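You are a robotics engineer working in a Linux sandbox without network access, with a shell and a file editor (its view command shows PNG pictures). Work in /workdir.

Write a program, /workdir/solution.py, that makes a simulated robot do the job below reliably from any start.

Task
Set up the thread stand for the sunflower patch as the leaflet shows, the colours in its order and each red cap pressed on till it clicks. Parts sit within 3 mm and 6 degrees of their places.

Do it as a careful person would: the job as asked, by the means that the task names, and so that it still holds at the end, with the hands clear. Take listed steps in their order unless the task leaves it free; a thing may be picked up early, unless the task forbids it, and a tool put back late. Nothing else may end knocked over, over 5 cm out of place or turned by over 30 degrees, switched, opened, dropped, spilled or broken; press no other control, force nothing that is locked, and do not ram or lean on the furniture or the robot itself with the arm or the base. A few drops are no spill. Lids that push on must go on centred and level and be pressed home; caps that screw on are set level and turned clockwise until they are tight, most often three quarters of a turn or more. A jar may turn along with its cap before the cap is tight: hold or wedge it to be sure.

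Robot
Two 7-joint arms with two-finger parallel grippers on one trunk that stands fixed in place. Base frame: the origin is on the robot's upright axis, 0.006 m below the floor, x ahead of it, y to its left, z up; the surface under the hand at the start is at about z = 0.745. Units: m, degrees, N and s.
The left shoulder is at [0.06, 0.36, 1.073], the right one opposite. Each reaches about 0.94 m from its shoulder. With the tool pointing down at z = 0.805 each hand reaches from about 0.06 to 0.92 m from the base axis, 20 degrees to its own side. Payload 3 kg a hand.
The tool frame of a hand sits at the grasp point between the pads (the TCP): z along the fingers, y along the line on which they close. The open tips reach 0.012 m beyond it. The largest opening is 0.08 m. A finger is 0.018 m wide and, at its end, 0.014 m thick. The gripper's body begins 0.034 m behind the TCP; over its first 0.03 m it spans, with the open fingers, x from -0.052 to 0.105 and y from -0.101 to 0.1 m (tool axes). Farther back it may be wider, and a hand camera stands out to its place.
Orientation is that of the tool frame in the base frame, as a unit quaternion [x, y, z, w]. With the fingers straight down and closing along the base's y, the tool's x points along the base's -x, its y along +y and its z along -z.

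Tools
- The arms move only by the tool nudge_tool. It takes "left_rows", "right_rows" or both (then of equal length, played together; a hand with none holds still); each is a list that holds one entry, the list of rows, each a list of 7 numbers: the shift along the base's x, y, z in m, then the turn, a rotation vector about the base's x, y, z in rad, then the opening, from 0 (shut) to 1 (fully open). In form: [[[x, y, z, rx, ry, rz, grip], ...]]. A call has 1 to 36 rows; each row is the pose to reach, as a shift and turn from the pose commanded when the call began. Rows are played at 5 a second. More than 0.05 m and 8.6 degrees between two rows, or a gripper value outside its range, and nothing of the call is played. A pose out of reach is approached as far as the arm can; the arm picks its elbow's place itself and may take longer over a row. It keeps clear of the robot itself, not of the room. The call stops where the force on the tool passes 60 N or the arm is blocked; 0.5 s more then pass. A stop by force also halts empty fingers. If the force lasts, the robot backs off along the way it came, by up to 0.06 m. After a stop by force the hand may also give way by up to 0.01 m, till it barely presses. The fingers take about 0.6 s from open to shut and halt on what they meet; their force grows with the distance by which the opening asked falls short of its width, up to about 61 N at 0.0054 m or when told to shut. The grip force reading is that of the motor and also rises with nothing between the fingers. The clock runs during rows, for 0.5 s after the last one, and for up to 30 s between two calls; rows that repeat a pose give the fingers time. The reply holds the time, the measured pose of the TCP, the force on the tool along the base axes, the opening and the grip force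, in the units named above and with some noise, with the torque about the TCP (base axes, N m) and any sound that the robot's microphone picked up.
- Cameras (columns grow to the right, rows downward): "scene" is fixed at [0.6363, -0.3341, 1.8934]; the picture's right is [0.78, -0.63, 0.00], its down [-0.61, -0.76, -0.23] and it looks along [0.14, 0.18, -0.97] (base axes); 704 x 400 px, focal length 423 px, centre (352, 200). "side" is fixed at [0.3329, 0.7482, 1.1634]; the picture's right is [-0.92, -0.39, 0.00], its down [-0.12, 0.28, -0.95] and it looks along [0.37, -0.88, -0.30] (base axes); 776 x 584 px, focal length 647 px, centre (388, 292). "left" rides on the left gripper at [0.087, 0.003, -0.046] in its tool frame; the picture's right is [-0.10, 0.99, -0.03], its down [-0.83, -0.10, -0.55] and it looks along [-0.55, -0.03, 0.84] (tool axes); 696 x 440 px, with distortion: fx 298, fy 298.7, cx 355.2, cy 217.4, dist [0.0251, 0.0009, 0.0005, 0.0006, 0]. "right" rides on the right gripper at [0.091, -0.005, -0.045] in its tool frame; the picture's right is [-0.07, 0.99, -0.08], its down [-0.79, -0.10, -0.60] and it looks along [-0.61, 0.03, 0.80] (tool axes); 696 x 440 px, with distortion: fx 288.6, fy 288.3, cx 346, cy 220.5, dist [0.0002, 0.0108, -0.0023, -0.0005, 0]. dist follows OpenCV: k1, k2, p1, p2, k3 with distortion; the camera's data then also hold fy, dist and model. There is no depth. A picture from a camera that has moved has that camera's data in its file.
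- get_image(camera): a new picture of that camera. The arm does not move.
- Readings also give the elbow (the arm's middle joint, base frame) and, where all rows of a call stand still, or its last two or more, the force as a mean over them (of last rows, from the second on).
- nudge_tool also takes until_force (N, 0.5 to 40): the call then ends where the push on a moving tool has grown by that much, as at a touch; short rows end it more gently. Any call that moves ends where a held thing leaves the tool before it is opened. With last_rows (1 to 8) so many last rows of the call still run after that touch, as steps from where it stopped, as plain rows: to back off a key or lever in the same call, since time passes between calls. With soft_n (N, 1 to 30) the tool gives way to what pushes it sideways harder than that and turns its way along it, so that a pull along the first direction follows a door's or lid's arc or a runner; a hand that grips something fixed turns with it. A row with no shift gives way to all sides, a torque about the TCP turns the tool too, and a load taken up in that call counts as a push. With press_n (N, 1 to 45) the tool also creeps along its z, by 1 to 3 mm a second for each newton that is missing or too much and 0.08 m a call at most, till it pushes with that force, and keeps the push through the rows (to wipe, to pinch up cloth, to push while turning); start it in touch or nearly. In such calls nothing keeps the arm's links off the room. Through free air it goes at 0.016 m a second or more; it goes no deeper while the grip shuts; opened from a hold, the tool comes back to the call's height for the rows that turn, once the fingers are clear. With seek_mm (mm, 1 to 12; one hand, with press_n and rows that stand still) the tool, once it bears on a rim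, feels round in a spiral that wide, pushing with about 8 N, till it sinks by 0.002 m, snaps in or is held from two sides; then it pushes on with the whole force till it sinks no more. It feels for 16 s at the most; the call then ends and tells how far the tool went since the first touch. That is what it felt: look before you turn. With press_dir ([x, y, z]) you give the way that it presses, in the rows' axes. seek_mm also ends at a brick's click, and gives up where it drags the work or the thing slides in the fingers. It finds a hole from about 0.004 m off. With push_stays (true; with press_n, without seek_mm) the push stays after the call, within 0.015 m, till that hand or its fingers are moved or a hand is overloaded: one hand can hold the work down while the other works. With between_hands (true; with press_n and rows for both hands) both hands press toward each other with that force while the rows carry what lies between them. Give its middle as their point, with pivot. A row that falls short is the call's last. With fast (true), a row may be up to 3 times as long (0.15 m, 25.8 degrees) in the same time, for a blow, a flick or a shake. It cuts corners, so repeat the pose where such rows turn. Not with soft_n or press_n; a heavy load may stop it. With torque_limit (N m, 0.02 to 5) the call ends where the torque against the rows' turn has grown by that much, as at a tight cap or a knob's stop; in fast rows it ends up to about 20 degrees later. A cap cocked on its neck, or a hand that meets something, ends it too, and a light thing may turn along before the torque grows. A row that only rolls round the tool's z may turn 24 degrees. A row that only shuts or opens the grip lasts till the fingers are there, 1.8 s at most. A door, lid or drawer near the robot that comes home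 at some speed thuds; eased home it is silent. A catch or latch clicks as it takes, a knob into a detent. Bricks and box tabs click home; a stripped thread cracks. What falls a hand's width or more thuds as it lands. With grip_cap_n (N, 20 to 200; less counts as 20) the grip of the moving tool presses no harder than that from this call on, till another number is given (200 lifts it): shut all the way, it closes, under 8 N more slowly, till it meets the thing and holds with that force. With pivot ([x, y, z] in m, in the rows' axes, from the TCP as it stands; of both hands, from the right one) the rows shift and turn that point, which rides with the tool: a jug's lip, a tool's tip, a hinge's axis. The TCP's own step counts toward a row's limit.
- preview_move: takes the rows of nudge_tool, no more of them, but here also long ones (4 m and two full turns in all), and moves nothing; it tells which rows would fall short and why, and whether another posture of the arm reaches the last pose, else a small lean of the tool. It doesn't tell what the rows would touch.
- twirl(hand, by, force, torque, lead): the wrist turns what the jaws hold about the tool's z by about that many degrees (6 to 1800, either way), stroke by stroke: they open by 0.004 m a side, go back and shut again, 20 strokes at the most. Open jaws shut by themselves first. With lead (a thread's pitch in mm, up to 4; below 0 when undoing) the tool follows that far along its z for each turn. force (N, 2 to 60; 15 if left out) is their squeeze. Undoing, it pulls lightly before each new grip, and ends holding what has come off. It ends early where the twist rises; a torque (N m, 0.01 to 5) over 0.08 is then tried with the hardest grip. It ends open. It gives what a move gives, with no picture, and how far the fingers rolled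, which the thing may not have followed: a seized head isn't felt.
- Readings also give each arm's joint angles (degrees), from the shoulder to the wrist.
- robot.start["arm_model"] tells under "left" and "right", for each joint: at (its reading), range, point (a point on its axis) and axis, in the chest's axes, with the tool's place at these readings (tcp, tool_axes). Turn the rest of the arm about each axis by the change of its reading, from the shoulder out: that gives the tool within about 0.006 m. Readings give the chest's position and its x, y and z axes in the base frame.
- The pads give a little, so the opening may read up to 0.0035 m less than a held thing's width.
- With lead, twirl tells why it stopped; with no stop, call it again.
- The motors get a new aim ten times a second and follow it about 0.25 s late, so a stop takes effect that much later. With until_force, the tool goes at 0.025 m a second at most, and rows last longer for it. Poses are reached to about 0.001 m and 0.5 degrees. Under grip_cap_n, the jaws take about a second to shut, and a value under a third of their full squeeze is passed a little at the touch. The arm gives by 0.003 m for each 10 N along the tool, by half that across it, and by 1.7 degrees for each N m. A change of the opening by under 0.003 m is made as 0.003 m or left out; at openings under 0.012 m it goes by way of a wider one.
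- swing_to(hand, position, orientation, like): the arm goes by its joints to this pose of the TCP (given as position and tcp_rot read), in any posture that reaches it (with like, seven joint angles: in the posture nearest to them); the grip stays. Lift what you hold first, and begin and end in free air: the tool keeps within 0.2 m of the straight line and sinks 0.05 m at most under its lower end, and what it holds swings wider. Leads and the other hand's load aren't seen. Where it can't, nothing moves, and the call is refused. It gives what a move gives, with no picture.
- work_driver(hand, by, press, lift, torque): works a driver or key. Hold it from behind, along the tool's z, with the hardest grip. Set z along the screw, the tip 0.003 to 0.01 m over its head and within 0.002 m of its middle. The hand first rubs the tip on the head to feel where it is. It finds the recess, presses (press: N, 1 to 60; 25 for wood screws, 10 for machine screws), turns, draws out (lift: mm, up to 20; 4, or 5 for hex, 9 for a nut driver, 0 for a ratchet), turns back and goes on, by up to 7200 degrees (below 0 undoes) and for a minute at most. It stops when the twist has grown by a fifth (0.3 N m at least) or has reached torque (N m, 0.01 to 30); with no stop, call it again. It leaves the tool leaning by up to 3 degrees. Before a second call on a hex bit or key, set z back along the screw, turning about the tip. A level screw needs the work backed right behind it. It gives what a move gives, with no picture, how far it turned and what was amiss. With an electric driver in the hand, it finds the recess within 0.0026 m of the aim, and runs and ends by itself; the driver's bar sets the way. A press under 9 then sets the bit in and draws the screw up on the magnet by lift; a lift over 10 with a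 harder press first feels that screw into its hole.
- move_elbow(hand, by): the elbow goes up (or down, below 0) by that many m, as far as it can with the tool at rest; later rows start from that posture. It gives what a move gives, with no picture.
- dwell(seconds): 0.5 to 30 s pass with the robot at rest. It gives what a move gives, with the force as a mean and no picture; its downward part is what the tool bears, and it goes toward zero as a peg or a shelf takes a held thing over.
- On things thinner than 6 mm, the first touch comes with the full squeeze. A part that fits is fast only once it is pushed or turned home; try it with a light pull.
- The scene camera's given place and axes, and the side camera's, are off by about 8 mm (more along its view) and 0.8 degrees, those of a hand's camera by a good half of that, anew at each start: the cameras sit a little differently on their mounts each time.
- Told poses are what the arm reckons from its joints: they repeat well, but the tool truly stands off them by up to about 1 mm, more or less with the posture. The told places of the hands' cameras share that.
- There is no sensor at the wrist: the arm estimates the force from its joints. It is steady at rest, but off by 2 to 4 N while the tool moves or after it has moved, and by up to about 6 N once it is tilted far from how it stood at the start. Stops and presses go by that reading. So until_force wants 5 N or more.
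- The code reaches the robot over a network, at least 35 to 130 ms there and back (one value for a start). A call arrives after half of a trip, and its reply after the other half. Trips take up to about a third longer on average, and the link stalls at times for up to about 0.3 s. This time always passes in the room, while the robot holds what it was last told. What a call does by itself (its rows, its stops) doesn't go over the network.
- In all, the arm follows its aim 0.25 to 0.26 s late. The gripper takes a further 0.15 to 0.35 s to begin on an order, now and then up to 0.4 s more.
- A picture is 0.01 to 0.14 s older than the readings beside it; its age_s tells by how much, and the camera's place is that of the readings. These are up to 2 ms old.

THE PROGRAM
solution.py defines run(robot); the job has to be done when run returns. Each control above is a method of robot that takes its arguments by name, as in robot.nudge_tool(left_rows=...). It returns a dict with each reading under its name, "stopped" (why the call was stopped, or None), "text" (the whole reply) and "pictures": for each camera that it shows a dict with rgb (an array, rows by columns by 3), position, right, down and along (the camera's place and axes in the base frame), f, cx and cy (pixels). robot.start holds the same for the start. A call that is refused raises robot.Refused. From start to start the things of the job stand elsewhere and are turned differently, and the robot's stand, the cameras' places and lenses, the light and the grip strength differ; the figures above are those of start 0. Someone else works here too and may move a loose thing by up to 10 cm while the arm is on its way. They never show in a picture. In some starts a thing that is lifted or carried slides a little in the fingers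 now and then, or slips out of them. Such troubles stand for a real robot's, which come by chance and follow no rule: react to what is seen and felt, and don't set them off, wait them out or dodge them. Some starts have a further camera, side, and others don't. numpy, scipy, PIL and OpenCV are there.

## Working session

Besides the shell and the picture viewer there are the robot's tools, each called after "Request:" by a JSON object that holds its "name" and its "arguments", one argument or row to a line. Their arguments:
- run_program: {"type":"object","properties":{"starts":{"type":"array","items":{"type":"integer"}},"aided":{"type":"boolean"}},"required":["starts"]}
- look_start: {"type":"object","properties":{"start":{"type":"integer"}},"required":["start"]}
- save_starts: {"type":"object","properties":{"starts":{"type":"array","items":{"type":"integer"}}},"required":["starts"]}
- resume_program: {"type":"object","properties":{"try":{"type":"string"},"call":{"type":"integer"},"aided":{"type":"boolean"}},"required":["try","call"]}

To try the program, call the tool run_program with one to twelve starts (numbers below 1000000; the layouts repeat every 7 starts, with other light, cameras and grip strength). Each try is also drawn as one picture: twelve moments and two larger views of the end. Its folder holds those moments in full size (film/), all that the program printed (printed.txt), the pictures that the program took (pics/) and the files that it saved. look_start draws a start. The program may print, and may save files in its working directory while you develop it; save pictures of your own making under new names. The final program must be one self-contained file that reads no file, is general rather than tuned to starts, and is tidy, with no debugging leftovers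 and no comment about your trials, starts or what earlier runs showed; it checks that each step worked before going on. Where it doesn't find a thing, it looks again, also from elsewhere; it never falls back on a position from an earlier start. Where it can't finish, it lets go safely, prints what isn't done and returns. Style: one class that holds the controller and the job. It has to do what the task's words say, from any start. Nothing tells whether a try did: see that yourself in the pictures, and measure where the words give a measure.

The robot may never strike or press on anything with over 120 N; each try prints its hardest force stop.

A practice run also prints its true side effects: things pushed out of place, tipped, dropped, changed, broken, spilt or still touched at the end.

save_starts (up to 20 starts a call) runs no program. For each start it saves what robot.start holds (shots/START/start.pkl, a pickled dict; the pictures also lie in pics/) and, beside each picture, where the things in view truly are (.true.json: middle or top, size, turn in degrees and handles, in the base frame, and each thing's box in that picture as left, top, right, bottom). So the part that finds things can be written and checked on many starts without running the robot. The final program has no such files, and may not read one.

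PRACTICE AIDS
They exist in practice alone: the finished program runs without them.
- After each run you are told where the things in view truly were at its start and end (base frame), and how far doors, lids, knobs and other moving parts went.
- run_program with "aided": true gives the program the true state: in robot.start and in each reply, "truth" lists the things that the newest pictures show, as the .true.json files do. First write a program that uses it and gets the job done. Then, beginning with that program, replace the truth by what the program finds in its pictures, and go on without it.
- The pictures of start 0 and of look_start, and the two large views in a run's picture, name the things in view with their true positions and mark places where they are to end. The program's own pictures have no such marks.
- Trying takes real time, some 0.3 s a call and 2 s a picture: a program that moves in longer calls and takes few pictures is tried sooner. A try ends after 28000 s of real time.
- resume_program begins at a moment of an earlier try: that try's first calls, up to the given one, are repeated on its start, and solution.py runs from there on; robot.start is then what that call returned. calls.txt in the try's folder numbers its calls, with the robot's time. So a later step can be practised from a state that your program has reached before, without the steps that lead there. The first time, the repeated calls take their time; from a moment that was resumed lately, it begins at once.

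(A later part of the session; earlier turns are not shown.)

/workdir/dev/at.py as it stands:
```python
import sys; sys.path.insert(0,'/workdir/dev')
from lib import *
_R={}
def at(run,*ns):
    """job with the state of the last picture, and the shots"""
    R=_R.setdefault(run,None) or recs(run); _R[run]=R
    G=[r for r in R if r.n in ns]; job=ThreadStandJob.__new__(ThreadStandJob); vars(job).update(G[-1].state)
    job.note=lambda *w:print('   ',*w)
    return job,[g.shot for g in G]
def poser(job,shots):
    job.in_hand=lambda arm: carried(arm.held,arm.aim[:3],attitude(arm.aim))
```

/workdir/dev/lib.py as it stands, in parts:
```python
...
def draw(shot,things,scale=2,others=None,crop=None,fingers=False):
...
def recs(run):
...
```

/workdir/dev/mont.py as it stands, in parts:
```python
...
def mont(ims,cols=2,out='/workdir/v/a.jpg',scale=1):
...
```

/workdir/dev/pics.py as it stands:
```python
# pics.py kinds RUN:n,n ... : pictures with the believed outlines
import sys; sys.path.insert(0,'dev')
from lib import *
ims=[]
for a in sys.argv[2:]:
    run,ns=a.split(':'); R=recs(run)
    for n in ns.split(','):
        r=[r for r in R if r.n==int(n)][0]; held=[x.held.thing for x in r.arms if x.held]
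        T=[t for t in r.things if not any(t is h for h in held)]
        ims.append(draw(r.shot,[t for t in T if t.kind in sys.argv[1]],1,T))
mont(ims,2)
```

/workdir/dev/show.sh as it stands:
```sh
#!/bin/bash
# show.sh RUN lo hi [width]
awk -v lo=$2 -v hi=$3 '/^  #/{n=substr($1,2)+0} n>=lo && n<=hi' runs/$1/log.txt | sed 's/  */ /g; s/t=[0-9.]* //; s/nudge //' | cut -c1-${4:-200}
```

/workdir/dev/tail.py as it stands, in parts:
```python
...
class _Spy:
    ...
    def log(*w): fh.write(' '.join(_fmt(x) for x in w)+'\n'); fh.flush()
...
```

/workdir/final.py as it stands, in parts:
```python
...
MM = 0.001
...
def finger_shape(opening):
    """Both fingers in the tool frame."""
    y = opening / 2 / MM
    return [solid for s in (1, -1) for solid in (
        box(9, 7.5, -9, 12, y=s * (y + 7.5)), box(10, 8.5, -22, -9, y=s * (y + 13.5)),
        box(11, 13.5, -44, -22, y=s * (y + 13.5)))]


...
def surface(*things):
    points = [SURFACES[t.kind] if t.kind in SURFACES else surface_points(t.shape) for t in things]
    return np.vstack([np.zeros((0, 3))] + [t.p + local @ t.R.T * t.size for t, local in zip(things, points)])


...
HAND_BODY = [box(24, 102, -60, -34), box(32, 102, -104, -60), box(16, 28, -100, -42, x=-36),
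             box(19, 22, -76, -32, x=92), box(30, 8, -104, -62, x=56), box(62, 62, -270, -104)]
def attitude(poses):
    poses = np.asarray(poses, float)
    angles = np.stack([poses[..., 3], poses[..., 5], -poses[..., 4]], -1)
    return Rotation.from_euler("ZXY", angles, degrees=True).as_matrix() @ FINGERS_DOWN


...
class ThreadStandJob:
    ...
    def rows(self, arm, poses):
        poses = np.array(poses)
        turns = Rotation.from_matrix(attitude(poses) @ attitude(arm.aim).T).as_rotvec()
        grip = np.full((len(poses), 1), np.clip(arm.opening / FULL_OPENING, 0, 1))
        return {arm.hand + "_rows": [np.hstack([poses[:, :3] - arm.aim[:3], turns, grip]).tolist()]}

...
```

Request:
{"name": "run_program", "arguments": {
  "starts": [46,47,48,49,50,30,31]
}}

```text
start 46: the program ran to its end; ended at 1250 s after 518 calls; force stops 2, the hardest at 60 N; side effects: none; picture: runs/026_start46/film.png
truly, at the start (base frame, m): thread stand base middle [0.77, -0.036, 0.797], turned -87.0 degrees; reel seat middle [0.686, -0.215, 0.754], turned -117.0 degrees; yellow embroidery reel middle [0.867, 0.214, 0.778], turned -89.0 degrees; reel seat middle [0.579, -0.348, 0.754], turned -86.0 degrees; blue embroidery reel middle [0.677, 0.1, 0.778], turned -111.0 degrees; reel seat middle [0.614, -0.284, 0.754], turned -82.0 degrees; brown embroidery reel middle [0.787, 0.228, 0.778], turned -147.0 degrees; reel seat middle [0.643, -0.431, 0.754], turned -117.0 degrees; green embroidery reel middle [0.676, 0.202, 0.778], turned -115.0 degrees; guide mast middle [0.925, -0.332, 0.832], turned -145.0 degrees; guide mast middle [0.897, -0.382, 0.832], turned 105.0 degrees; thread guide bar middle [0.62, -0.091, 0.754], turned -79.0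 degrees; reel cap middle [0.812, -0.262, 0.754], turned -136.0 degrees; reel cap middle [0.74, -0.255, 0.754], turned -67.0 degrees; reel cap middle [0.802, -0.407, 0.754], turned -120.0 degrees; reel cap middle [0.801, -0.469, 0.754], turned -90.0 degrees
truly, at the end (base frame, m): thread stand base middle [0.771, -0.035, 0.797], turned -88.0 degrees; reel seat middle [0.746, 0.051, 0.771], turned -85.0 degrees; yellow embroidery reel middle [0.746, 0.05, 0.806], turned -131.0 degrees; reel seat middle [0.75, -0.065, 0.771], turned -37.0 degrees; blue embroidery reel middle [0.748, -0.007, 0.806], turned -77.0 degrees; reel seat middle [0.748, -0.007, 0.771], turned -47.0 degrees; brown embroidery reel middle [0.751, -0.065, 0.806], turned -145.0 degrees; reel seat middle [0.754, -0.123, 0.771], turned -64.0 degrees; green embroidery reel middle [0.754, -0.124, 0.806], turned -153.0 degrees; guide mast middle [0.802, 0.055, 0.841], turned -103.0 degrees; guide mast middle [0.809, -0.123, 0.841], turned 127.0 degrees; thread guide bar middle [0.805, -0.034, 0.908], turned -87.0 degrees; reel cap middle [0.748, -0.007, 0.843], turned -133.0 degrees; reel cap middle [0.746, 0.051, 0.843], turned -73.0 degrees; reel cap middle [0.751, -0.065, 0.843], turned 130.0 degrees; reel cap middle [0.753, -0.123, 0.843], turned -64.0 degrees
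The thread stand is set up: yellow, blue, brown, green

start 47: the program ran to its end; ended at 3435 s after 1132 calls; force stops 1, the hardest at 60 N; side effects: stand guide on the floor; stand guide was dropped, not set down; picture: runs/026_start47/film.png
truly, at the start (base frame, m): thread stand base middle [0.775, -0.109, 0.779], turned -103.0 degrees; reel seat middle [0.559, -0.302, 0.737], turned -107.0 degrees; brown embroidery reel middle [0.7, 0.214, 0.761], turned -75.0 degrees; reel seat middle [0.551, -0.415, 0.737], turned -101.0 degrees; yellow embroidery reel middle [0.826, 0.227, 0.761], turned -105.0 degrees; reel seat middle [0.633, -0.295, 0.737], turned -86.0 degrees; green embroidery reel middle [0.608, 0.067, 0.761], turned -75.0 degrees; reel seat middle [0.651, -0.402, 0.737], turned -109.0 degrees; blue embroidery reel middle [0.771, 0.077, 0.761], turned -74.0 degrees; guide mast middle [0.835, -0.383, 0.812], turned -90.0 degrees; guide mast middle [0.815, -0.436, 0.812], turned 15.0 degrees; thread guide bar middle [0.591, -0.126, 0.738], turned -101.0 degrees; reel cap middle [0.718, -0.282, 0.738], turned -73.0 degrees; reel cap middle [0.717, -0.338, 0.738], turned -77.0 degrees; reel cap middle [0.725, -0.41, 0.738], turned -127.0 degrees; reel cap middle [0.725, -0.502, 0.738], turned -122.0 degrees
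truly, at the end (base frame, m): thread stand base middle [0.777, -0.107, 0.779], turned -103.0 degrees; reel seat middle [0.763, -0.075, 0.754], turned -73.0 degrees; brown embroidery reel middle [0.777, -0.02, 0.788], turned -108.0 degrees; reel seat middle [0.737, -0.185, 0.754], turned -37.0 degrees; yellow embroidery reel middle [0.763, -0.075, 0.788], turned -138.0 degrees; reel seat middle [0.776, -0.02, 0.754], turned -79.0 degrees; green embroidery reel middle [0.75, -0.129, 0.788], turned -167.0 degrees; reel seat middle [0.75, -0.13, 0.754], turned -94.0 degrees; blue embroidery reel middle [0.737, -0.184, 0.788], turned -31.0 degrees; guide mast middle [0.83, -0.031, 0.822], turned -33.0 degrees; guide mast middle [0.79, -0.199, 0.822], turned 41.0 degrees; thread guide bar middle [0.317, 0.176, -0.002], turned -1.0 degrees; reel cap middle [0.776, -0.02, 0.824], turned -101.0 degrees; reel cap middle [0.763, -0.075, 0.824], turned 1.0 degrees; reel cap middle [0.75, -0.13, 0.824], turned -89.0 degrees; reel cap middle [0.737, -0.185, 0.824], turned -102.0 degrees
Stopped: a bar could not be brought into its place
Not done: the steps for bar

start 48: the program ran to its end; ended at 1105 s after 429 calls; force stops 0; side effects: none; picture: runs/026_start48/film.png
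truly, at the start (base frame, m): thread stand base middle [0.757, -0.036, 0.797], turned -105.0 degrees; reel seat middle [0.578, -0.272, 0.754], turned -94.0 degrees; yellow embroidery reel middle [0.937, 0.215, 0.778], turned -133.0 degrees; reel seat middle [0.569, -0.397, 0.754], turned -87.0 degrees; blue embroidery reel middle [0.849, 0.136, 0.778], turned -90.0 degrees; reel seat middle [0.688, -0.28, 0.754], turned -98.0 degrees; brown embroidery reel middle [0.617, 0.24, 0.778], turned -93.0 degrees; reel seat middle [0.636, -0.403, 0.754], turned -86.0 degrees; green embroidery reel middle [0.76, 0.216, 0.778], turned -117.0 degrees; guide mast middle [0.857, -0.256, 0.831], turned -146.0 degrees; guide mast middle [0.862, -0.313, 0.831], turned -177.0 degrees; thread guide bar middle [0.588, -0.081, 0.755], turned -99.0 degrees; reel cap middle [0.682, -0.21, 0.755], turned -121.0 degrees; reel cap middle [0.736, -0.215, 0.755], turned -143.0 degrees; reel cap middle [0.751, -0.36, 0.755], turned -130.0 degrees; reel cap middle [0.861, -0.38, 0.755], turned -93.0 degrees
truly, at the end (base frame, m): thread stand base middle [0.757, -0.036, 0.797], turned -105.0 degrees; reel seat middle [0.76, 0.052, 0.771], turned -77.0 degrees; yellow embroidery reel middle [0.759, 0.052, 0.806], turned -160.0 degrees; reel seat middle [0.728, -0.057, 0.771], turned -55.0 degrees; blue embroidery reel middle [0.745, -0.003, 0.806], turned -9.0 degrees; reel seat middle [0.745, -0.003, 0.771], turned 177.0 degrees; brown embroidery reel middle [0.729, -0.058, 0.806], turned -100.0 degrees; reel seat middle [0.714, -0.113, 0.771], turned -38.0 degrees; green embroidery reel middle [0.714, -0.113, 0.806], turned -96.0 degrees; guide mast middle [0.813, 0.04, 0.84], turned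 -174.0 degrees; guide mast middle [0.767, -0.129, 0.84], turned -163.0 degrees; thread guide bar middle [0.79, -0.045, 0.905], turned -105.0 degrees; reel cap middle [0.759, 0.053, 0.842], turned -115.0 degrees; reel cap middle [0.744, -0.002, 0.842], turned -72.0 degrees; reel cap middle [0.729, -0.058, 0.842], turned -128.0 degrees; reel cap middle [0.714, -0.113, 0.842], turned -5.0 degrees
The thread stand is set up: yellow, blue, brown, green

start 49: the program ran to its end; ended at 938 s after 361 calls; force stops 0; side effects: none; picture: runs/026_start49/film.png
truly, at the start (base frame, m): thread stand base middle [0.8, -0.06, 0.794], turned -123.0 degrees; reel seat middle [0.691, -0.264, 0.751], turned -146.0 degrees; brown embroidery reel middle [0.704, 0.26, 0.775], turned -133.0 degrees; reel seat middle [0.525, -0.393, 0.751], turned -112.0 degrees; yellow embroidery reel middle [0.897, 0.197, 0.775], turned -112.0 degrees; reel seat middle [0.585, -0.316, 0.751], turned -66.0 degrees; green embroidery reel middle [0.627, 0.025, 0.775], turned -105.0 degrees; reel seat middle [0.647, -0.368, 0.751], turned -87.0 degrees; blue embroidery reel middle [0.828, 0.132, 0.775], turned -98.0 degrees; guide mast middle [0.897, -0.375, 0.828], turned 45.0 degrees; guide mast middle [0.85, -0.408, 0.828], turned -57.0 degrees; thread guide bar middle [0.606, -0.115, 0.752], turned -125.0 degrees; reel cap middle [0.797, -0.26, 0.752], turned -107.0 degrees; reel cap middle [0.773, -0.302, 0.752], turned -133.0 degrees; reel cap middle [0.733, -0.396, 0.752], turned -104.0 degrees; reel cap middle [0.729, -0.488, 0.752], turned -87.0 degrees
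truly, at the end (base frame, m): thread stand base middle [0.8, -0.06, 0.794], turned -123.0 degrees; reel seat middle [0.829, 0.023, 0.768], turned -117.0 degrees; brown embroidery reel middle [0.829, 0.023, 0.803], turned -167.0 degrees; reel seat middle [0.736, -0.122, 0.768], turned -57.0 degrees; yellow embroidery reel middle [0.798, -0.024, 0.803], turned -107.0 degrees; reel seat middle [0.767, -0.073, 0.768], turned -162.0 degrees; green embroidery reel middle [0.768, -0.072, 0.803], turned -72.0 degrees; reel seat middle [0.798, -0.024, 0.768], turned -54.0 degrees; blue embroidery reel middle [0.736, -0.122, 0.803], turned -94.0 degrees; guide mast middle [0.877, -0.004, 0.837], turned 111.0 degrees; guide mast middle [0.782, -0.153, 0.837], turned -39.0 degrees; thread guide bar middle [0.83, -0.079, 0.903], turned 57.0 degrees; reel cap middle [0.829, 0.024, 0.839], turned -110.0 degrees; reel cap middle [0.798, -0.024, 0.839], turned -109.0 degrees; reel cap middle [0.767, -0.073, 0.839], turned -112.0 degrees; reel cap middle [0.736, -0.121, 0.839], turned -88.0 degrees
The thread stand is set up: brown, yellow, green, blue

start 50: the program ran to its end; ended at 908 s after 367 calls; force stops 2, the hardest at 60 N; side effects: none; picture: runs/026_start50/film.png
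truly, at the start (base frame, m): thread stand base middle [0.768, 0.183, 0.78], turned -90.0 degrees; reel seat middle [0.584, 0.03, 0.736], turned -120.0 degrees; brown embroidery reel middle [0.716, 0.482, 0.761], turned -110.0 degrees; reel seat middle [0.627, -0.178, 0.736], turned -88.0 degrees; yellow embroidery reel middle [0.829, 0.419, 0.761], turned -65.0 degrees; reel seat middle [0.625, -0.057, 0.736], turned -65.0 degrees; green embroidery reel middle [0.594, 0.378, 0.761], turned -111.0 degrees; reel seat middle [0.72, -0.228, 0.736], turned -108.0 degrees; blue embroidery reel middle [0.717, 0.367, 0.761], turned -78.0 degrees; guide mast middle [0.856, -0.101, 0.814], turned 22.0 degrees; guide mast middle [0.876, -0.155, 0.814], turned 102.0 degrees; thread guide bar middle [0.59, 0.205, 0.737], turned -85.0 degrees; reel cap middle [0.737, -0.047, 0.737], turned -125.0 degrees; reel cap middle [0.742, 0.005, 0.737], turned -75.0 degrees; reel cap middle [0.796, -0.058, 0.737], turned -36.0 degrees; reel cap middle [0.785, -0.192, 0.737], turned -71.0 degrees
truly, at the end (base frame, m): thread stand base middle [0.769, 0.182, 0.78], turned -90.0 degrees; reel seat middle [0.748, 0.269, 0.754], turned -134.0 degrees; brown embroidery reel middle [0.748, 0.27, 0.789], turned -162.0 degrees; reel seat middle [0.748, 0.153, 0.754], turned -48.0 degrees; yellow embroidery reel middle [0.748, 0.211, 0.789], turned -38.0 degrees; reel seat middle [0.748, 0.211, 0.754], turned -41.0 degrees; green embroidery reel middle [0.747, 0.153, 0.789], turned -84.0 degrees; reel seat middle [0.748, 0.095, 0.754], turned -64.0 degrees; blue embroidery reel middle [0.748, 0.095, 0.789], turned -35.0 degrees; guide mast middle [0.804, 0.271, 0.824], turned 44.0 degrees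; guide mast middle [0.804, 0.093, 0.824], turned 122.0 degrees; thread guide bar middle [0.805, 0.182, 0.89], turned -90.0 degrees; reel cap middle [0.748, 0.211, 0.826], turned -133.0 degrees; reel cap middle [0.748, 0.269, 0.826], turned -112.0 degrees; reel cap middle [0.748, 0.153, 0.826], turned -35.0 degrees; reel cap middle [0.748, 0.095, 0.826], turned -104.0 degrees
The thread stand is set up: brown, yellow, green, blue

start 30: the program ran to its end; ended at 1411 s after 446 calls; force stops 0; side effects: none; picture: runs/026_start30/film.png
truly, at the start (base frame, m): thread stand base middle [0.782, -0.092, 0.787], turned -131.0 degrees; reel seat middle [0.56, -0.301, 0.743], turned -121.0 degrees; green embroidery reel middle [0.735, 0.116, 0.768], turned -63.0 degrees; reel seat middle [0.585, -0.384, 0.743], turned -112.0 degrees; brown embroidery reel middle [0.784, 0.249, 0.768], turned -90.0 degrees; reel seat middle [0.687, -0.334, 0.743], turned -87.0 degrees; blue embroidery reel middle [0.879, 0.091, 0.768], turned -92.0 degrees; reel seat middle [0.651, -0.442, 0.743], turned -101.0 degrees; yellow embroidery reel middle [0.924, 0.198, 0.768], turned -88.0 degrees; guide mast middle [0.848, -0.41, 0.822], turned 52.0 degrees; guide mast middle [0.847, -0.47, 0.822], turned 9.0 degrees; thread guide bar middle [0.624, -0.133, 0.744], turned -122.0 degrees; reel cap middle [0.839, -0.294, 0.744], turned -53.0 degrees; reel cap middle [0.76, -0.267, 0.744], turned -75.0 degrees; reel cap middle [0.634, -0.308, 0.744], turned -99.0 degrees; reel cap middle [0.715, -0.491, 0.744], turned -54.0 degrees
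truly, at the end (base frame, m): thread stand base middle [0.766, -0.08, 0.787], turned -131.0 degrees; reel seat middle [0.808, 0.001, 0.761], turned -63.0 degrees; green embroidery reel middle [0.809, 0.001, 0.797], turned -57.0 degrees; reel seat middle [0.73, -0.087, 0.761], turned -50.0 degrees; brown embroidery reel middle [0.77, -0.043, 0.797], turned -113.0 degrees; reel seat middle [0.769, -0.042, 0.761], turned -16.0 degrees; blue embroidery reel middle [0.731, -0.088, 0.797], turned -101.0 degrees; reel seat middle [0.691, -0.132, 0.761], turned -68.0 degrees; yellow embroidery reel middle [0.691, -0.132, 0.797], turned -101.0 degrees; guide mast middle [0.853, -0.035, 0.832], turned 79.0 degrees; guide mast middle [0.733, -0.171, 0.832], turned 36.0 degrees; thread guide bar middle [0.794, -0.103, 0.9], turned 49.0 degrees; reel cap middle [0.769, -0.043, 0.834], turned -75.0 degrees; reel cap middle [0.809, 0.001, 0.834], turned -30.0 degrees; reel cap middle [0.73, -0.088, 0.834], turned -103.0 degrees; reel cap middle [0.691, -0.132, 0.834], turned -24.0 degrees
The thread stand is set up: green, brown, blue, yellow

start 31: the program ran to its end; ended at 799 s after 321 calls; force stops 0; side effects: none; picture: runs/026_start31/film.png
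truly, at the start (base frame, m): thread stand base middle [0.808, -0.103, 0.786], turned -73.0 degrees; reel seat middle [0.538, -0.237, 0.741], turned -120.0 degrees; brown embroidery reel middle [0.646, 0.163, 0.767], turned -115.0 degrees; reel seat middle [0.538, -0.351, 0.741], turned -104.0 degrees; yellow embroidery reel middle [0.785, 0.186, 0.767], turned -57.0 degrees; reel seat middle [0.621, -0.356, 0.741], turned -90.0 degrees; blue embroidery reel middle [0.702, 0.121, 0.767], turned -134.0 degrees; reel seat middle [0.584, -0.428, 0.741], turned -93.0 degrees; green embroidery reel middle [0.615, 0.069, 0.767], turned -86.0 degrees; guide mast middle [0.866, -0.357, 0.822], turned -177.0 degrees; guide mast middle [0.883, -0.415, 0.822], turned 35.0 degrees; thread guide bar middle [0.652, -0.134, 0.742], turned -104.0 degrees; reel cap middle [0.741, -0.314, 0.742], turned -135.0 degrees; reel cap middle [0.687, -0.37, 0.742], turned -91.0 degrees; reel cap middle [0.695, -0.43, 0.742], turned -115.0 degrees; reel cap middle [0.724, -0.524, 0.742], turned -51.0 degrees
truly, at the end (base frame, m): thread stand base middle [0.808, -0.104, 0.786], turned -74.0 degrees; reel seat middle [0.762, -0.024, 0.759], turned -74.0 degrees; brown embroidery reel middle [0.762, -0.025, 0.796], turned -71.0 degrees; reel seat middle [0.778, -0.082, 0.759], turned -34.0 degrees; yellow embroidery reel middle [0.779, -0.081, 0.796], turned -117.0 degrees; reel seat middle [0.796, -0.139, 0.759], turned -33.0 degrees; blue embroidery reel middle [0.796, -0.139, 0.796], turned 169.0 degrees; reel seat middle [0.812, -0.197, 0.759], turned -87.0 degrees; green embroidery reel middle [0.813, -0.196, 0.796], turned -141.0 degrees; guide mast middle [0.816, -0.006, 0.832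], turned -150.0 degrees; guide mast middle [0.868, -0.182, 0.832], turned 51.0 degrees; thread guide bar middle [0.842, -0.095, 0.9], turned -73.0 degrees; reel cap middle [0.762, -0.025, 0.834], turned -97.0 degrees; reel cap middle [0.778, -0.082, 0.834], turned -33.0 degrees; reel cap middle [0.795, -0.139, 0.834], turned -63.0 degrees; reel cap middle [0.812, -0.197, 0.834], turned -27.0 degrees
The thread stand is set up: brown, yellow, blue, green
```

```bash
cd /workdir && cat > dev/ev.sh <<'EOF'
#!/bin/bash
for d in "$@"; do echo "== $d"; awk '/^  #/{n=$1} /LOST|found again|\] drag|meeting|laid down/{print n, $0} /passed its limit/{print n,"FORCE STOP"}' $d/log.txt | sed 's/  */ /g; s/\[[0-9]*\] //; s/\(\.[0-9][0-9][0-9]\)[0-9]*/\1/g; s/meeting \([0-9.]*\).*/meeting \1/; s/LOST \([a-z]*\).*/LOST \1/; s/found again \([a-z]*\) \[[^]]*\]/found \1/' | tr '\n' '|' | cut -c1-${W:-1800}; echo; done
EOF
chmod +x dev/ev.sh; dev/ev.sh runs/026_*
```

```text
== runs/026_start30
#50 LOST seat|#57 found seat [ 0.774 -0.084 0.755] 0.000|#57 drag seat right [ 0.755 -0.072 0.780 -30. 55. 0. ] [-0.069 0.071 0. ]|#68 found seat [ 0.770 -0.082 0.755] 0.000|#68 drag seat right [ 0.75 -0.072 0.780 -30. 55. 0. ] [-0.070 0.070 0. ]|#79 found seat [ 0.768 -0.080 0.755] 0.000|#79 drag seat right [ 0.748 -0.070 0.780 -30. 55. 0. ] [-0.070 0.070 0. ]|#96 found seat [ 0.763 -0.077 0.755] 0.000|#96 drag seat right [ 0.744 -0.066 0.780 -30. 55. 0. ] [-0.070 0.070 0. ]|#107 found seat [ 0.759 -0.072 0.755] 0.000|#107 drag seat right [ 0.743 -0.065 0.781 -45. 33. 0. ] [-0.086 0.05 0. ]|#117 found seat [ 0.712 -0.042 0.749] 31.014|#125 found stand [ 0.767 -0.080 0.737] 0.000|#131 found bar [ 0.587 -0.110 0.737] 0.000|#167 found seat [ 0.724 -0.394 0.738 ] 0.000|#248 LOST cap|#256 found cap [0.81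 0.001 0.827] 0.000|#370 LOST bar|#377 found bar [ 0.689 -0.066 0.738 ] 0.000|#377 drag bar left [ 0.612 -0.140 0.765 0. 44. 0. ] [-0.071 0.083 0. ]|#390 found bar [ 0.690 -0.06 0.738 ] 0.000|#390 drag bar right [ 0.610 -0.129 0.765 -30. 44. 0. ] [-0.078 0.076 0. ]|#401 found bar [ 0.693 -0.063 0.738 ] 0.000|#401 drag bar left [ 0.616 -0.136 0.765 0. 44. 0. ] [-0.085 0.069 0. ]|#415 found bar [ 0.695 -0.063 0.737] 0.000|#415 drag bar left [ 0.618 -0.135 0.765 0. 44. 0. ] [-0.074 0.093 0. ]|#429 found bar [0.622 0.032 0.737] 0.000|

== runs/026_start31
#73 LOST seat|#80 found seat [ 0.739 -0.243 0.735] 0.000|#167 LOST cap|#174 found cap [ 0.762 -0.023 0.826] 0.000|#283 LOST bar|#290 found bar [ 0.700 -0.181 0.735] 0.000|

== runs/026_start46
#37 LOST seat|#45 found seat [0.685 0.011 0.748] 0.000|#56 found seat [0.684 0.011 0.748] 0.000|#60 FORCE STOP|#77 found seat [0.685 0.010 0.748] 0.000|#88 found seat [0.684 0.011 0.748] 0.000|#99 found seat [0.684 0.011 0.748] 0.000|#110 found seat [0.684 0.011 0.748] 0.000|#121 found seat [0.684 0.010 0.748] 0.000|#132 found seat [0.684 0.011 0.748] 0.000|#143 found seat [0.684 0.010 0.748] 0.000|#155 found seat [0.684 0.010 0.748] 0.000|#167 found seat [0.684 0.011 0.748] 0.000|#178 found seat [0.684 0.011 0.748] 0.000|#189 found seat [0.684 0.011 0.748] 0.000|#200 found seat [0.684 0.011 0.748] 0.000|#211 found seat [0.684 0.011 0.748] 0.000|#223 found seat [0.684 0.011 0.748] 0.000|#227 FORCE STOP|#234 found seat [0.684 0.011 0.748] 0.000|#392 LOST cap|#399 found cap [ 0.760 -0.182 0.748] 0.000|#489 LOST bar|#499 found bar [ 0.567 -0.045 0.748] 0.000|

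== runs/026_start47
#49 LOST seat|#57 found seat [ 0.761 -0.075 0.747] 0.000|#171 LOST cap|#178 found cap [ 0.757 -0.101 0.815] 0.000|#239 FORCE STOP|#290 LOST bar|#297 found bar [ 0.668 -0.131 0.730] 0.000|#372 found bar [ 0.503 -0.093 0.738] 90.000|#438 found bar [ 0.703 -0.104 0.775] 90.000|#510 found bar [ 0.712 -0.093 0.738] 90.000|#510 drag bar right [ 0.733 0.003 0.762 -15. 44. 0. ] [-0.094 0.089 0. ]|#581 found bar [ 0.702 -0.105 0.776] 90.000|#652 found bar [ 0.703 -0.105 0.775] 90.000|#727 found bar [ 0.715 -0.108 0.774] 90.000|#795 found bar [ 0.715 -0.094 0.777] 90.000|#865 found bar [ 0.511 -0.113 0.738] 90.000|#937 found bar [ 0.714 -0.108 0.776] 90.000|#1006 found bar [0.597 0.261 0.738] 90.000|#1069 found bar [0.541 0.167 0.822] 90.000|#1131 found bar [1.025 0.531 0.744] 90.000|

== runs/026_start48
#49 LOST seat|#56 found seat [ 0.757 -0.070 0.765] 0.000|#118 LOST reel|#127 found reel [0.870 0.152 0.767] 90.000|#132 meeting 2.428|#267 LOST cap|#275 found cap [ 0.664 -0.297 0.748] 0.000|#306 LOST mast|#313 found mast [ 0.870 -0.123 0.758] 92.073|#313 drag mast right [ 0.883 -0.110 0.778 15. 22. 0. ] [-0.005 -0.008 0. ]|#323 found mast [ 0.863 -0.132 0.753] 90.000|#329 meeting 0.846|#334 meeting 0.871|#390 LOST bar|#397 found bar [ 0.675 -0.075 0.757] 90.000|#402 meeting 3.770|

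== runs/026_start49
#49 LOST seat|#56 found seat [ 0.753 -0.097 0.763] 0.000|#56 drag seat left [ 0.738 -0.090 0.788 -30. 33. 0. ] [-0.1 -0.000 0. ]|#70 found seat [ 0.656 -0.082 0.746] 0.000|#90 found bar [ 0.602 -0.113 0.746] 0.000|#170 found reel [0.9 0.134 0.746] 0.000|#215 LOST cap|#223 found cap [ 0.798 -0.025 0.833 ] 0.000|#321 LOST bar|#328 found bar [ 0.723 -0.057 0.746] 0.000|#328 drag bar left [ 0.660 -0.138 0.773 0. 44. 0. ] [-0.088 0.065 0. ]|#341 found bar [0.636 0.006 0.746] 0.000|

== runs/026_start50
#37 LOST seat|#45 found seat [0.728 0.244 0.746] 0.000|#56 found seat [0.728 0.245 0.747] 0.000|#105 found seat [ 0.804 -0.253 0.728] 0.000|#194 FORCE STOP|#216 FORCE STOP|#249 LOST cap|#257 found cap [0.758 0.006 0.728] 0.000|#345 LOST bar|#352 found bar [0.647 0.212 0.728] 0.000|
```

```bash
cd /workdir && dev/show.sh 026_start46 45 62 210 | grep -v "look\|candidate"; echo ...; dev/show.sh 026_start46 223 240 210 | grep -v "look\|candidate" | grep -v "^ #2\(29\|3[0-3]\)"; echo; dev/show.sh 026_start47 297 312 200 | grep -v "look\|candidate"
```

```text
[20] found again seat [0.7446 0.0502 0.7484] [0.6853 0.0111 0.7484] 0.0000
[22] plan seat -90.0000 right 2.6368 [ 0.6853 0.0111 0.7654 32.5975 35. 0. ] 
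 #46 r n=36 d=[ 1.4 -128.5 -124.9] -> [0.6947, -0.0131, 0.8367] F[-1.4, 0.7, -2.4] w0.0531/0.1 q[24, 41, 1, 102, -51, 9, -118] 
 #47 r n=5 d=[ -9.4 24.5 -10.8] -> [0.6855, 0.0107, 0.8255] F[-0.5, 1.4, -0.6] w0.0531/0.0 q[18, 46, 6, 100, -57, -2, -132] 
[22] measure reel [-0.7808 2.0086 0.0772] 0.4870 0.4882
[22] measure seat [-0.5841 0.1992 0.264 ] 0.7533 1.0000
[22] measure bar [0. 0. 0.] 0.0000 0.0000
 #49 r n=14 d=[ -0.6 0.3 -60. ] {'until_force': 9} -> [0.6852, 0.0119, 0.7743] F[-1.4, 0.1, -1.6] w0.0531/0.1 q[23, 52, 0, 95, -59, -6, -128] stopped in row 14 (right hand): the force on the tool changed by as 
 #50 r n=6 d=[ 0. 0. 60.] -> [0.6853, 0.0107, 0.8342] F[-3.9, 0.4, 1.0] w0.0531/0.1 q[15, 45, 9, 101, -58, 0, -133] 
 #51 r n=8 d=[-111.5 -16.1 112.9] -> [0.5731, -0.0048, 0.9471] F[0.3, 0.8, 0.0] w0.0531/0.1 q[42, 15, -8, 124, -59, 19, -91] 
 #53 r n=25 d=[ 56.3 -45.3 13.9] -> [0.6297, -0.0504, 0.9613] F[-2.1, 1.2, -0.8] w0.0531/0.0 q[34, 19, -7, 113, 18, 36, -45] 
 #55 r n=16 d=[ 3.7 126.6 -0.1] -> [0.6328, 0.0767, 0.9606] F[1.2, -1.5, 0.9] w0.0531/0.0 q[67, 40, -34, 85, 8, 56, 75] 
[23] found again seat [0.6847 0.0113 0.7484] [0.6844 0.0111 0.7484] 0.0000
[24] plan seat -90.0000 right 2.3650 [ 0.6844 0.0111 0.7654 33.2345 35. -0. ] 
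 #57 r n=36 d=[ 56.4 -92.8 -124.8] -> [0.6896, -0.0158, 0.8366] F[1.2, 0.9, -0.7] w0.0531/0.0 q[28, 41, -3, 104, -44, 6, -123] 
 #58 r n=5 d=[ -5.2 27.5 -10.8] -> [0.6844, 0.0111, 0.8257] F[-1.1, 0.8, -0.6] w0.0531/0.0 q[18, 45, 6, 102, -51, -2, -139] 
[24] measure reel [-1.0779 1.7996 0.0393] 0.5439 0.5000
[24] measure seat [0.0313 0.2174 0.2715] 0.7478 1.0000
[24] measure bar [0. 0. 0.] 0.0000 0.0000
 #60 r n=14 d=[ 0. 0.2 -60. ] {'until_force': 9} -> [0.6848, 0.0101, 0.7744] F[-0.9, 0.1, -1.0] w0.0531/0.1 q[24, 52, -1, 97, -51, -7, -135] stopped in row 14 (right hand): the force on the tool passed its limi
 #61 r n=6 d=[ 0. 0. 60.] -> [0.6844, 0.0101, 0.8345] F[0.0, 0.5, -1.9] w0.0531/0.0 q[17, 44, 7, 102, -52, -1, -139] 
 #62 r n=8 d=[-110.8 -15.5 112.6] -> [0.5742, -0.0054, 0.9469] F[-0.4, 2.3, -0.1] w0.0531/0.1 q[52, 16, -19, 125, -54, 17, -94] 
...
[80] found again seat [0.6848 0.0113 0.7485] [0.6844 0.0111 0.7485] 0.0000
[81] plan seat -90.0000 right 2.5868 [ 0.6844 0.0111 0.7654 28.4467 35. -0. ] 
 #224 r n=36 d=[ 53. -92.8 -124.9] -> [0.6864, -0.0168, 0.8364] F[-2.7, -0.5, -0.3] w0.0531/0.1 q[28, 40, -3, 103, -51, 9, -113] 
 #225 r n=5 d=[ -2.1 27.9 -10.8] -> [0.6845, 0.0114, 0.8253] F[0.1, 0.1, -1.4] w0.0531/0.1 q[22, 45, 1, 100, -58, -1, -126] 
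[81] measure reel [-0.8666 2.1164 0.078 ] 0.4925 0.4647
[81] measure seat [0.2626 0.4086 0.2011] 0.7876 1.0000
[81] measure bar [0. 0. 0.] 0.0000 0.0000
 #227 r n=13 d=[ 0.2 0.4 -60. ] {'until_force': 9} -> [0.6846, 0.0115, 0.7715] F[-0.7, -0.1, -0.4] w0.0531/0.1 q[29, 53, -7, 95, -59, -7, -120] stopped in row 13 (right hand): the force on the tool passed its l
 #228 r n=5 d=[ 0. 0. 60.] -> [0.684, 0.0112, 0.8319] F[-2.1, -0.1, -1.7] w0.0531/0.0 q[21, 44, 3, 101, -58, -1, -126] 
[82] found again seat [0.6846 0.0115 0.7485] [0.6845 0.0112 0.7485] 0.0000
[83] plan seat -90.0000 right 2.5371 [ 0.6845 0.0112 0.7654 24.304 35. -0. ] 
 #235 move_ r n=1 d=[0 0 0] {'hand': 'right', 'by': 0.3} -> [0.6337, 0.0765, 0.9611] F[-0.3, -0.2, -0.9] w0.0531/0.0 q[46, 35, -7, 85, -12, 57, 87] ['right hand out of reach, approached as far as the arm can: r
 #236 r n=36 d=[ 51.9 -84.8 -128.3] -> [0.6847, -0.0079, 0.8324] F[-1.6, 0.4, -0.7] w0.0531/0.0 q[15, 42, 12, 100, -71, 14, -102] 
 #237 r n=4 d=[-0.2 19.1 -7. ] -> [0.6853, 0.0106, 0.8259] F[-2.4, 0.0, -0.2] w0.0531/0.1 q[13, 46, 13, 97, -76, 6, -110] 
[83] measure reel [-0.6721 2.2066 0.0889] 0.5241 0.4471
[83] measure seat [0.391 0.0989 0.2928] 0.7663 1.0000
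[83] measure bar [0. 0. 0.] 0.0000 0.0000
 #239 r n=14 d=[ -0. 0.4 -60.2] {'until_force': 9} -> [0.6855, 0.0116, 0.7654] F[-0.3, 0.7, -2.0] w0.0531/0.1 q[18, 54, 6, 90, -85, 3, -99] 
 #240 r n=2 d=[0. 0. 0.] {'grip_cap_n': 40} -> [0.6854, 0.0116, 0.7654] F[-0.1, 0.4, -2.1] w0.0407/29.5 q[18, 54, 6, 90, -85, 3, -99] 
[83] gripped seat 40.7000 42.5469 [ 0.5283 0.2613 -0.0437]

[56] found again bar [ 0.7027 -0.1311 0.7304] [ 0.6688 -0.131 0.7304] 0.0000
[97] plan bar 0 left 9.0443 [ 0.6648 -0.042 0.7463 52.5425 30. 0. ] 
 #298 r n=29 d=[-202.4 -420.9 82.7] -> [0.4499, -0.4794, 1.0301] F[-1.4, 0.6, -0.3] w0.0795/0.1 q[11, -27, -26, 151, -25, 49, -116] 
 #299 l n=19 d=[ 214.9 -522.1 -224.1] -> [0.6648, -0.0423, 0.8068] F[0.2, -0.7, -0.1] w0.0577/0.1 q[21, 56, 25, 76, -58, 65, -57] 
[97] measure bar [-0.2021 -0.1598 0.0863] 0.9833 0.4767
 #301 l n=14 d=[ -0.3 -0.1 -60.1] {'until_force': 9} -> [0.6652, -0.0422, 0.7463] F[1.3, 0.2, 1.1] w0.0577/0.0 q[23, 63, 23, 72, -60, 62, -55] 
 #302 l n=2 d=[0. 0. 0.] {'grip_cap_n': 200} -> [0.6646, -0.0418, 0.7462] F[0.8, -0.5, 0.5] w0.0/17.8 q[23, 63, 23, 72, -60, 62, -55] ['heard: thud']
[97] gripped bar 0.0000 16.8820 [ 0.0542 0.3631 -0.0522]
 #303 l n=2 d=[0. 0. 0.] -> [0.6646, -0.042, 0.7462] F[0.8, -0.5, 0.6] w0.0574/0.0 q[23, 63, 23, 72, -60, 62, -55] 
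 #304 l n=5 d=[ 0. 0. 60.] -> [0.6647, -0.042, 0.806] F[1.2, -0.9, 0.0] w0.0574/0.0 q[22, 56, 24, 76, -58, 65, -57] 
 #305 l n=8 d=[ -56.5 -133.2 136.4] -> [0.6081, -0.1747, 0.9431] F[1.4, -0.5, 0.7] w0.0574/0.0 q[35, 53, 29, 63, -59, 79, -67] 
 #307 l n=19 d=[-158.1 655.2 87.7] -> [0.4494, 0.48, 1.03] F[1.5, -1.3, -0.6] w0.0574/0.1 q[-15, -25, 0, 152, -9, 45, -128] 
 #308 r n=14 d=[181.4 269.2 -82.6] -> [0.6316, -0.2103, 0.9475] F[0.0, 0.3, -0.4] w0.0795/0.1 q[25, 12, -12, 124, 23, 34, -65] 
 #310 r n=14 d=[-181.4 -269.3 82.7] -> [0.4501, -0.4799, 1.0306] F[-2.6, 1.0, 0.1] w0.0795/0.1 q[11, -27, -26, 151, -25, 49, -116] 
 #311 l n=17 d=[ 184. -561.2 -83.3] -> [0.6336, -0.0812, 0.9468] F[0.7, -0.5, 0.4] w0.0574/0.0 q[19, 40, 24, 80, -17, 62, -13] 
```

```bash
cd /workdir && cat > /tmp/t4.py <<'EOF'
import sys; sys.path.insert(0,'dev')
from at import *
job,shots=at('026_start46',48); arm=job.arms[1]
for pose in ([0.6852, 0.0119, 0.7743,32.6,35,0],[0.6846,0.0115,0.7715,28.4,35,0],[0.6855,0.0116,0.7654,24.3,35,0]):
    pose=np.array(pose); p,R=pose[:3],attitude(pose); rows=[]
    for o in job.things:
        L=(surface(o)-p)@R
        for i,s in enumerate(finger_shape(0.053)+HAND_BODY):
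            d=np.linalg.norm(np.maximum(abs(L-s.mid)-s.half,0),axis=1); rows.append((d.min(),o.kind,o.colour,i,L[d.argmin()]/MM))
    for r in sorted(rows,key=lambda r:r[0])[:5]: print(round(r[0]/MM,1),*r[1:])
    print()
R=recs('026_start47'); ims=[draw(shots[0],job.things,1)]
for n in (300,306,309):
    r=[r for r in R if r.n==n][0]; ims.append(draw(r.shot,[t for t in r.things if t.kind=='bar'],1,r.things))
mont(ims,2)
EOF
python3 /tmp/t4.py
```

```text
1.4 stand None 0 [ 1.2367 42.9347 11.2168]
4.5 seat None 0 [-9.3241 21.9829 12.0525]
6.0 seat None 3 [ -8.7475 -20.5583  12.4563]
8.5 stand None 6 [ 31.0975 100.9038 -29.3625]
12.2 stand None 9 [ 96.8497   0.0697 -19.8125]

0.7 stand None 0 [ 5.9904 42.2075 11.1271]
4.6 seat None 0 [-5.8095 21.9104 11.0953]
5.9 seat None 3 [ -7.7867 -20.568    9.7109]
10.2 stand None 9 [ 98.8985  -4.975  -21.796 ]
15.4 bar None 8 [-63.2241 -26.3282 -31.4351]

2.2 stand None 0 [11.2319 41.0131  7.3505]
4.4 stand None 9 [101.2357 -11.9899 -27.6062]
4.9 seat None 0 [-6.9934 21.6007  7.148 ]
5.6 seat None 3 [ -7.0405 -20.8771  11.4434]
9.2 reel blue 6 [ 32.2184 -84.479  -29.8947]
```

View /workdir/v/a.jpg

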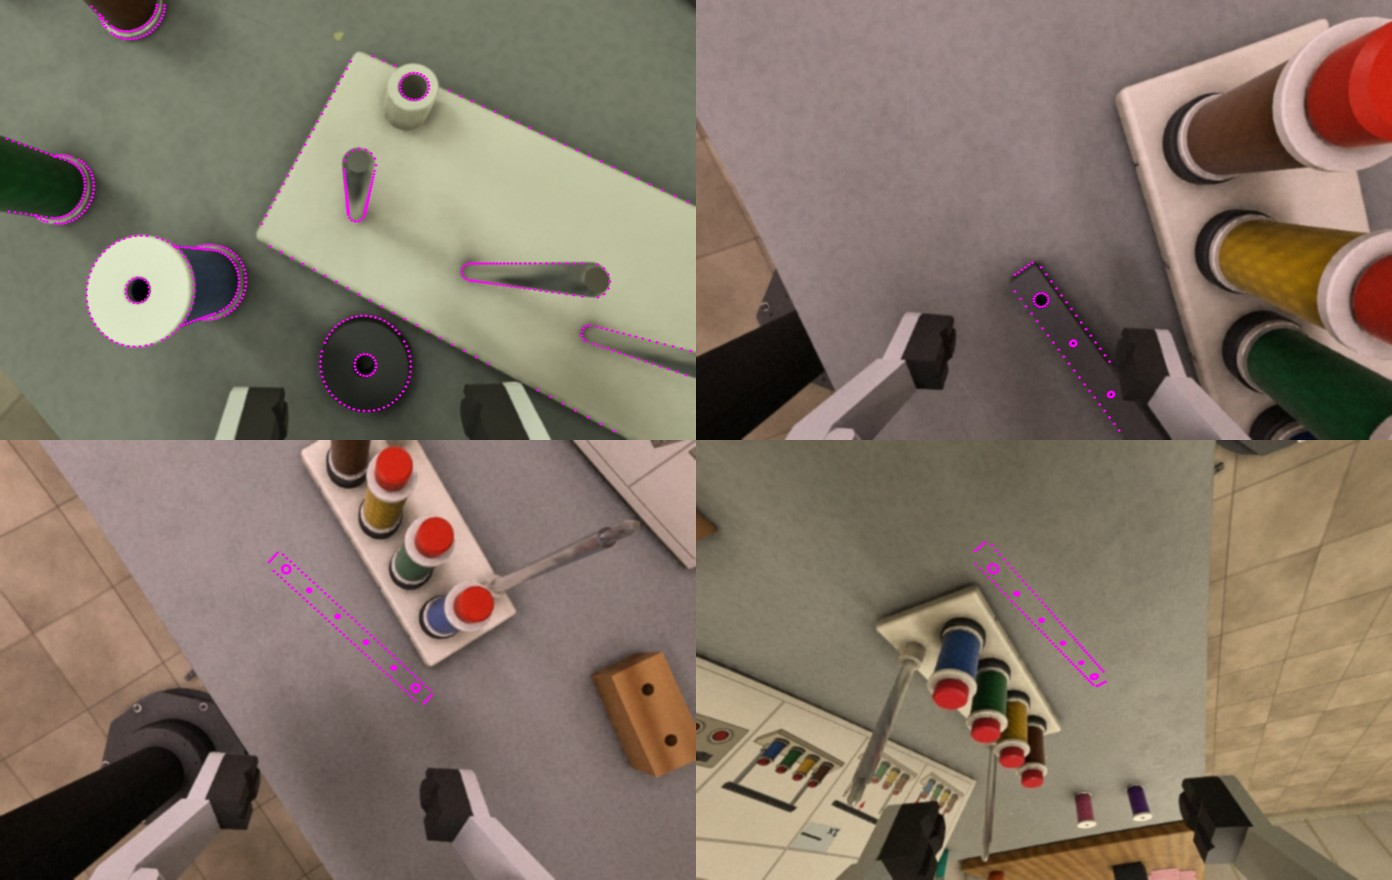

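```bash
cd /workdir && grep -A6 "\] drag" runs/026_start30/log.txt | grep "drag\|until_force\|press_n" | sed 's/  */ /g; s/t=[0-9.]* //; s/nudge //; s/q\[[^]]*\]//; s/, .press_dir[^}]*//' | cut -c1-150; python3 dev/pics.py seat,bar,stand 026_start30:57,373 2>&1 | tail -1
```

```text
[53] drag seat right [ 0.7558 -0.0725 0.7809 -30. 55. 0. ] [-0.0696 0.0718 0. ]
 #60 r n=10 d=[ 0.1 0. -28. ] {'until_force': 6} -> [0.7559, -0.0723, 0.7809] F[0.4, 0.7, -0.4] w0.0/26.2  stopped in row 10 (right hand): the force o
 #61 r n=34 d=[-69.6 71.8 0. ] {'press_n': 8} -> [0.6879, -0.0027, 0.7537] F[1.0, -3.8, 8.1] w0.0/26.6  
[84] drag seat right [ 0.75 -0.0725 0.7806 -30. 55. 0. ] [-0.0707 0.0707 0. ]
 #71 r n=10 d=[ -0.1 -0. -28. ] {'until_force': 6} -> [0.7511, -0.0722, 0.7809] F[-0.2, -0.6, 0.6] w0.0/26.4  stopped in row 10 (right hand): the forc
 #72 r n=34 d=[-70.7 70.7 0. ] {'press_n': 8} -> [0.6822, -0.0039, 0.7537] F[3.1, -3.6, 6.9] w0.0/26.4  
[118] drag seat right [ 0.7482 -0.0702 0.7807 -30. 55. 0. ] [-0.0707 0.0707 0. ]
 #82 r n=10 d=[ 0.1 -0. -27.9] {'until_force': 6} -> [0.7492, -0.0699, 0.7808] F[0.0, 0.4, 0.0] w0.0/26.8  stopped in row 9 (right hand): the force on
 #83 r n=34 d=[-70.7 70.7 0. ] {'press_n': 8} -> [0.6804, -0.0012, 0.7537] F[3.3, -4.7, 7.9] w0.0/26.9  
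[164] drag seat right [ 0.7444 -0.066 0.7809 -30. 55. 0. ] [-0.0707 0.0707 0. ]
 #99 r n=10 d=[ 0. -0. -28.] {'until_force': 6} -> [0.7448, -0.0656, 0.7811] F[0.2, -0.6, -0.9] w0.0/25.6  stopped in row 10 (right hand): the force o
 #100 r n=34 d=[-70.7 70.7 0. ] {'press_n': 8} -> [0.6768, 0.0024, 0.7537] F[3.0, -4.0, 8.2] w0.0/26.5  
[196] drag seat right [ 0.7438 -0.0652 0.7816 -45. 33. 0. ] [-0.0866 0.05 0. ]
 #109 r n=10 d=[ 0.1 0. -28. ] {'until_force': 6} -> [0.7443, -0.0647, 0.7816] F[0.2, 0.0, 0.3] w0.0/26.2  stopped in row 10 (right hand): the force o
 #110 r n=34 d=[-86.6 50. 0. ] {'press_n': 8} -> [0.6578, -0.0138, 0.7655] F[2.4, 1.1, 8.0] w0.0/26.6  
[272] drag bar left [ 0.6123 -0.1402 0.7657 0. 44. 0. ] [-0.0714 0.0837 0. ]
 #380 l n=10 d=[ 0.1 -0. -28. ] {'until_force': 6} -> [0.6126, -0.1402, 0.7663] F[-2.4, 1.8, -1.6] w0.0/26.7  stopped in row 10 (left hand): the force
 #381 l n=36 d=[-69.5 81.4 0. ] {'press_n': 8} -> [0.5436, -0.0587, 0.7472] F[-1.4, 1.8, -2.1] w0.0/26.9  
 #382 l n=1 d=[-2.4 2.2 19.1] {'press_n': 8} -> [0.5409, -0.0565, 0.7618] F[-0.7, 1.9, -2.1] w0.0/26.2  
[299] drag bar right [ 0.6102 -0.129 0.7657 -30. 44. 0. ] [-0.0786 0.0769 0. ]
 #392 r n=10 d=[ 0.1 -0. -28. ] {'until_force': 6} -> [0.6103, -0.1286, 0.7656] F[-0.2, -0.9, 1.0] w0.0/26.3  stopped in row 10 (right hand): the forc
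 #393 r n=36 d=[-76.5 74.9 0. ] {'press_n': 8} -> [0.5336, -0.0543, 0.7399] F[0.1, 0.0, -0.7] w0.0/26.2  
 #394 r n=1 d=[-1.9 2.6 25.7] {'press_n': 8} -> [0.532, -0.0511, 0.7627] F[-0.4, 0.2, -1.8] w0.0/26.5  
[328] drag bar left [ 0.6167 -0.1364 0.7657 0. 44. 0. ] [-0.0854 0.0694 0. ]
 #404 l n=10 d=[ 0. 0. -27.9] {'until_force': 6} -> [0.6171, -0.1373, 0.7662] F[-1.5, 1.7, -2.0] w0.0/26.5  stopped in row 10 (left hand): the force o
 #405 l n=36 d=[-83.1 67.5 0. ] {'press_n': 8} -> [0.5333, -0.0696, 0.7388] F[-0.6, 1.4, -2.2] w0.0/26.1  
 #406 l n=1 d=[-1.6 1.7 27.4] {'press_n': 8} -> [0.5316, -0.0672, 0.7618] F[-1.7, 1.3, -3.2] w0.0/26.3  
[357] drag bar left [ 0.6183 -0.1359 0.7657 0. 44. 0. ] [-0.0748 0.0939 0. ]
 #418 l n=10 d=[ 0.1 -0. -27.9] {'until_force': 6} -> [0.6192, -0.1361, 0.7663] F[-1.4, 1.4, -2.8] w0.0/26.6  stopped in row 10 (left hand): the force
 #419 l n=36 d=[-67.3 84.5 0. ] {'press_n': 8} -> [0.5504, -0.0533, 0.7653] F[-1.4, -0.5, 5.3] w0.0/26.7  
 #420 l n=4 d=[-6. 11.1 1. ] {'press_n': 8} -> [0.5442, -0.0413, 0.76] F[-3.9, 1.0, -0.3] w0.0/26.5  
```

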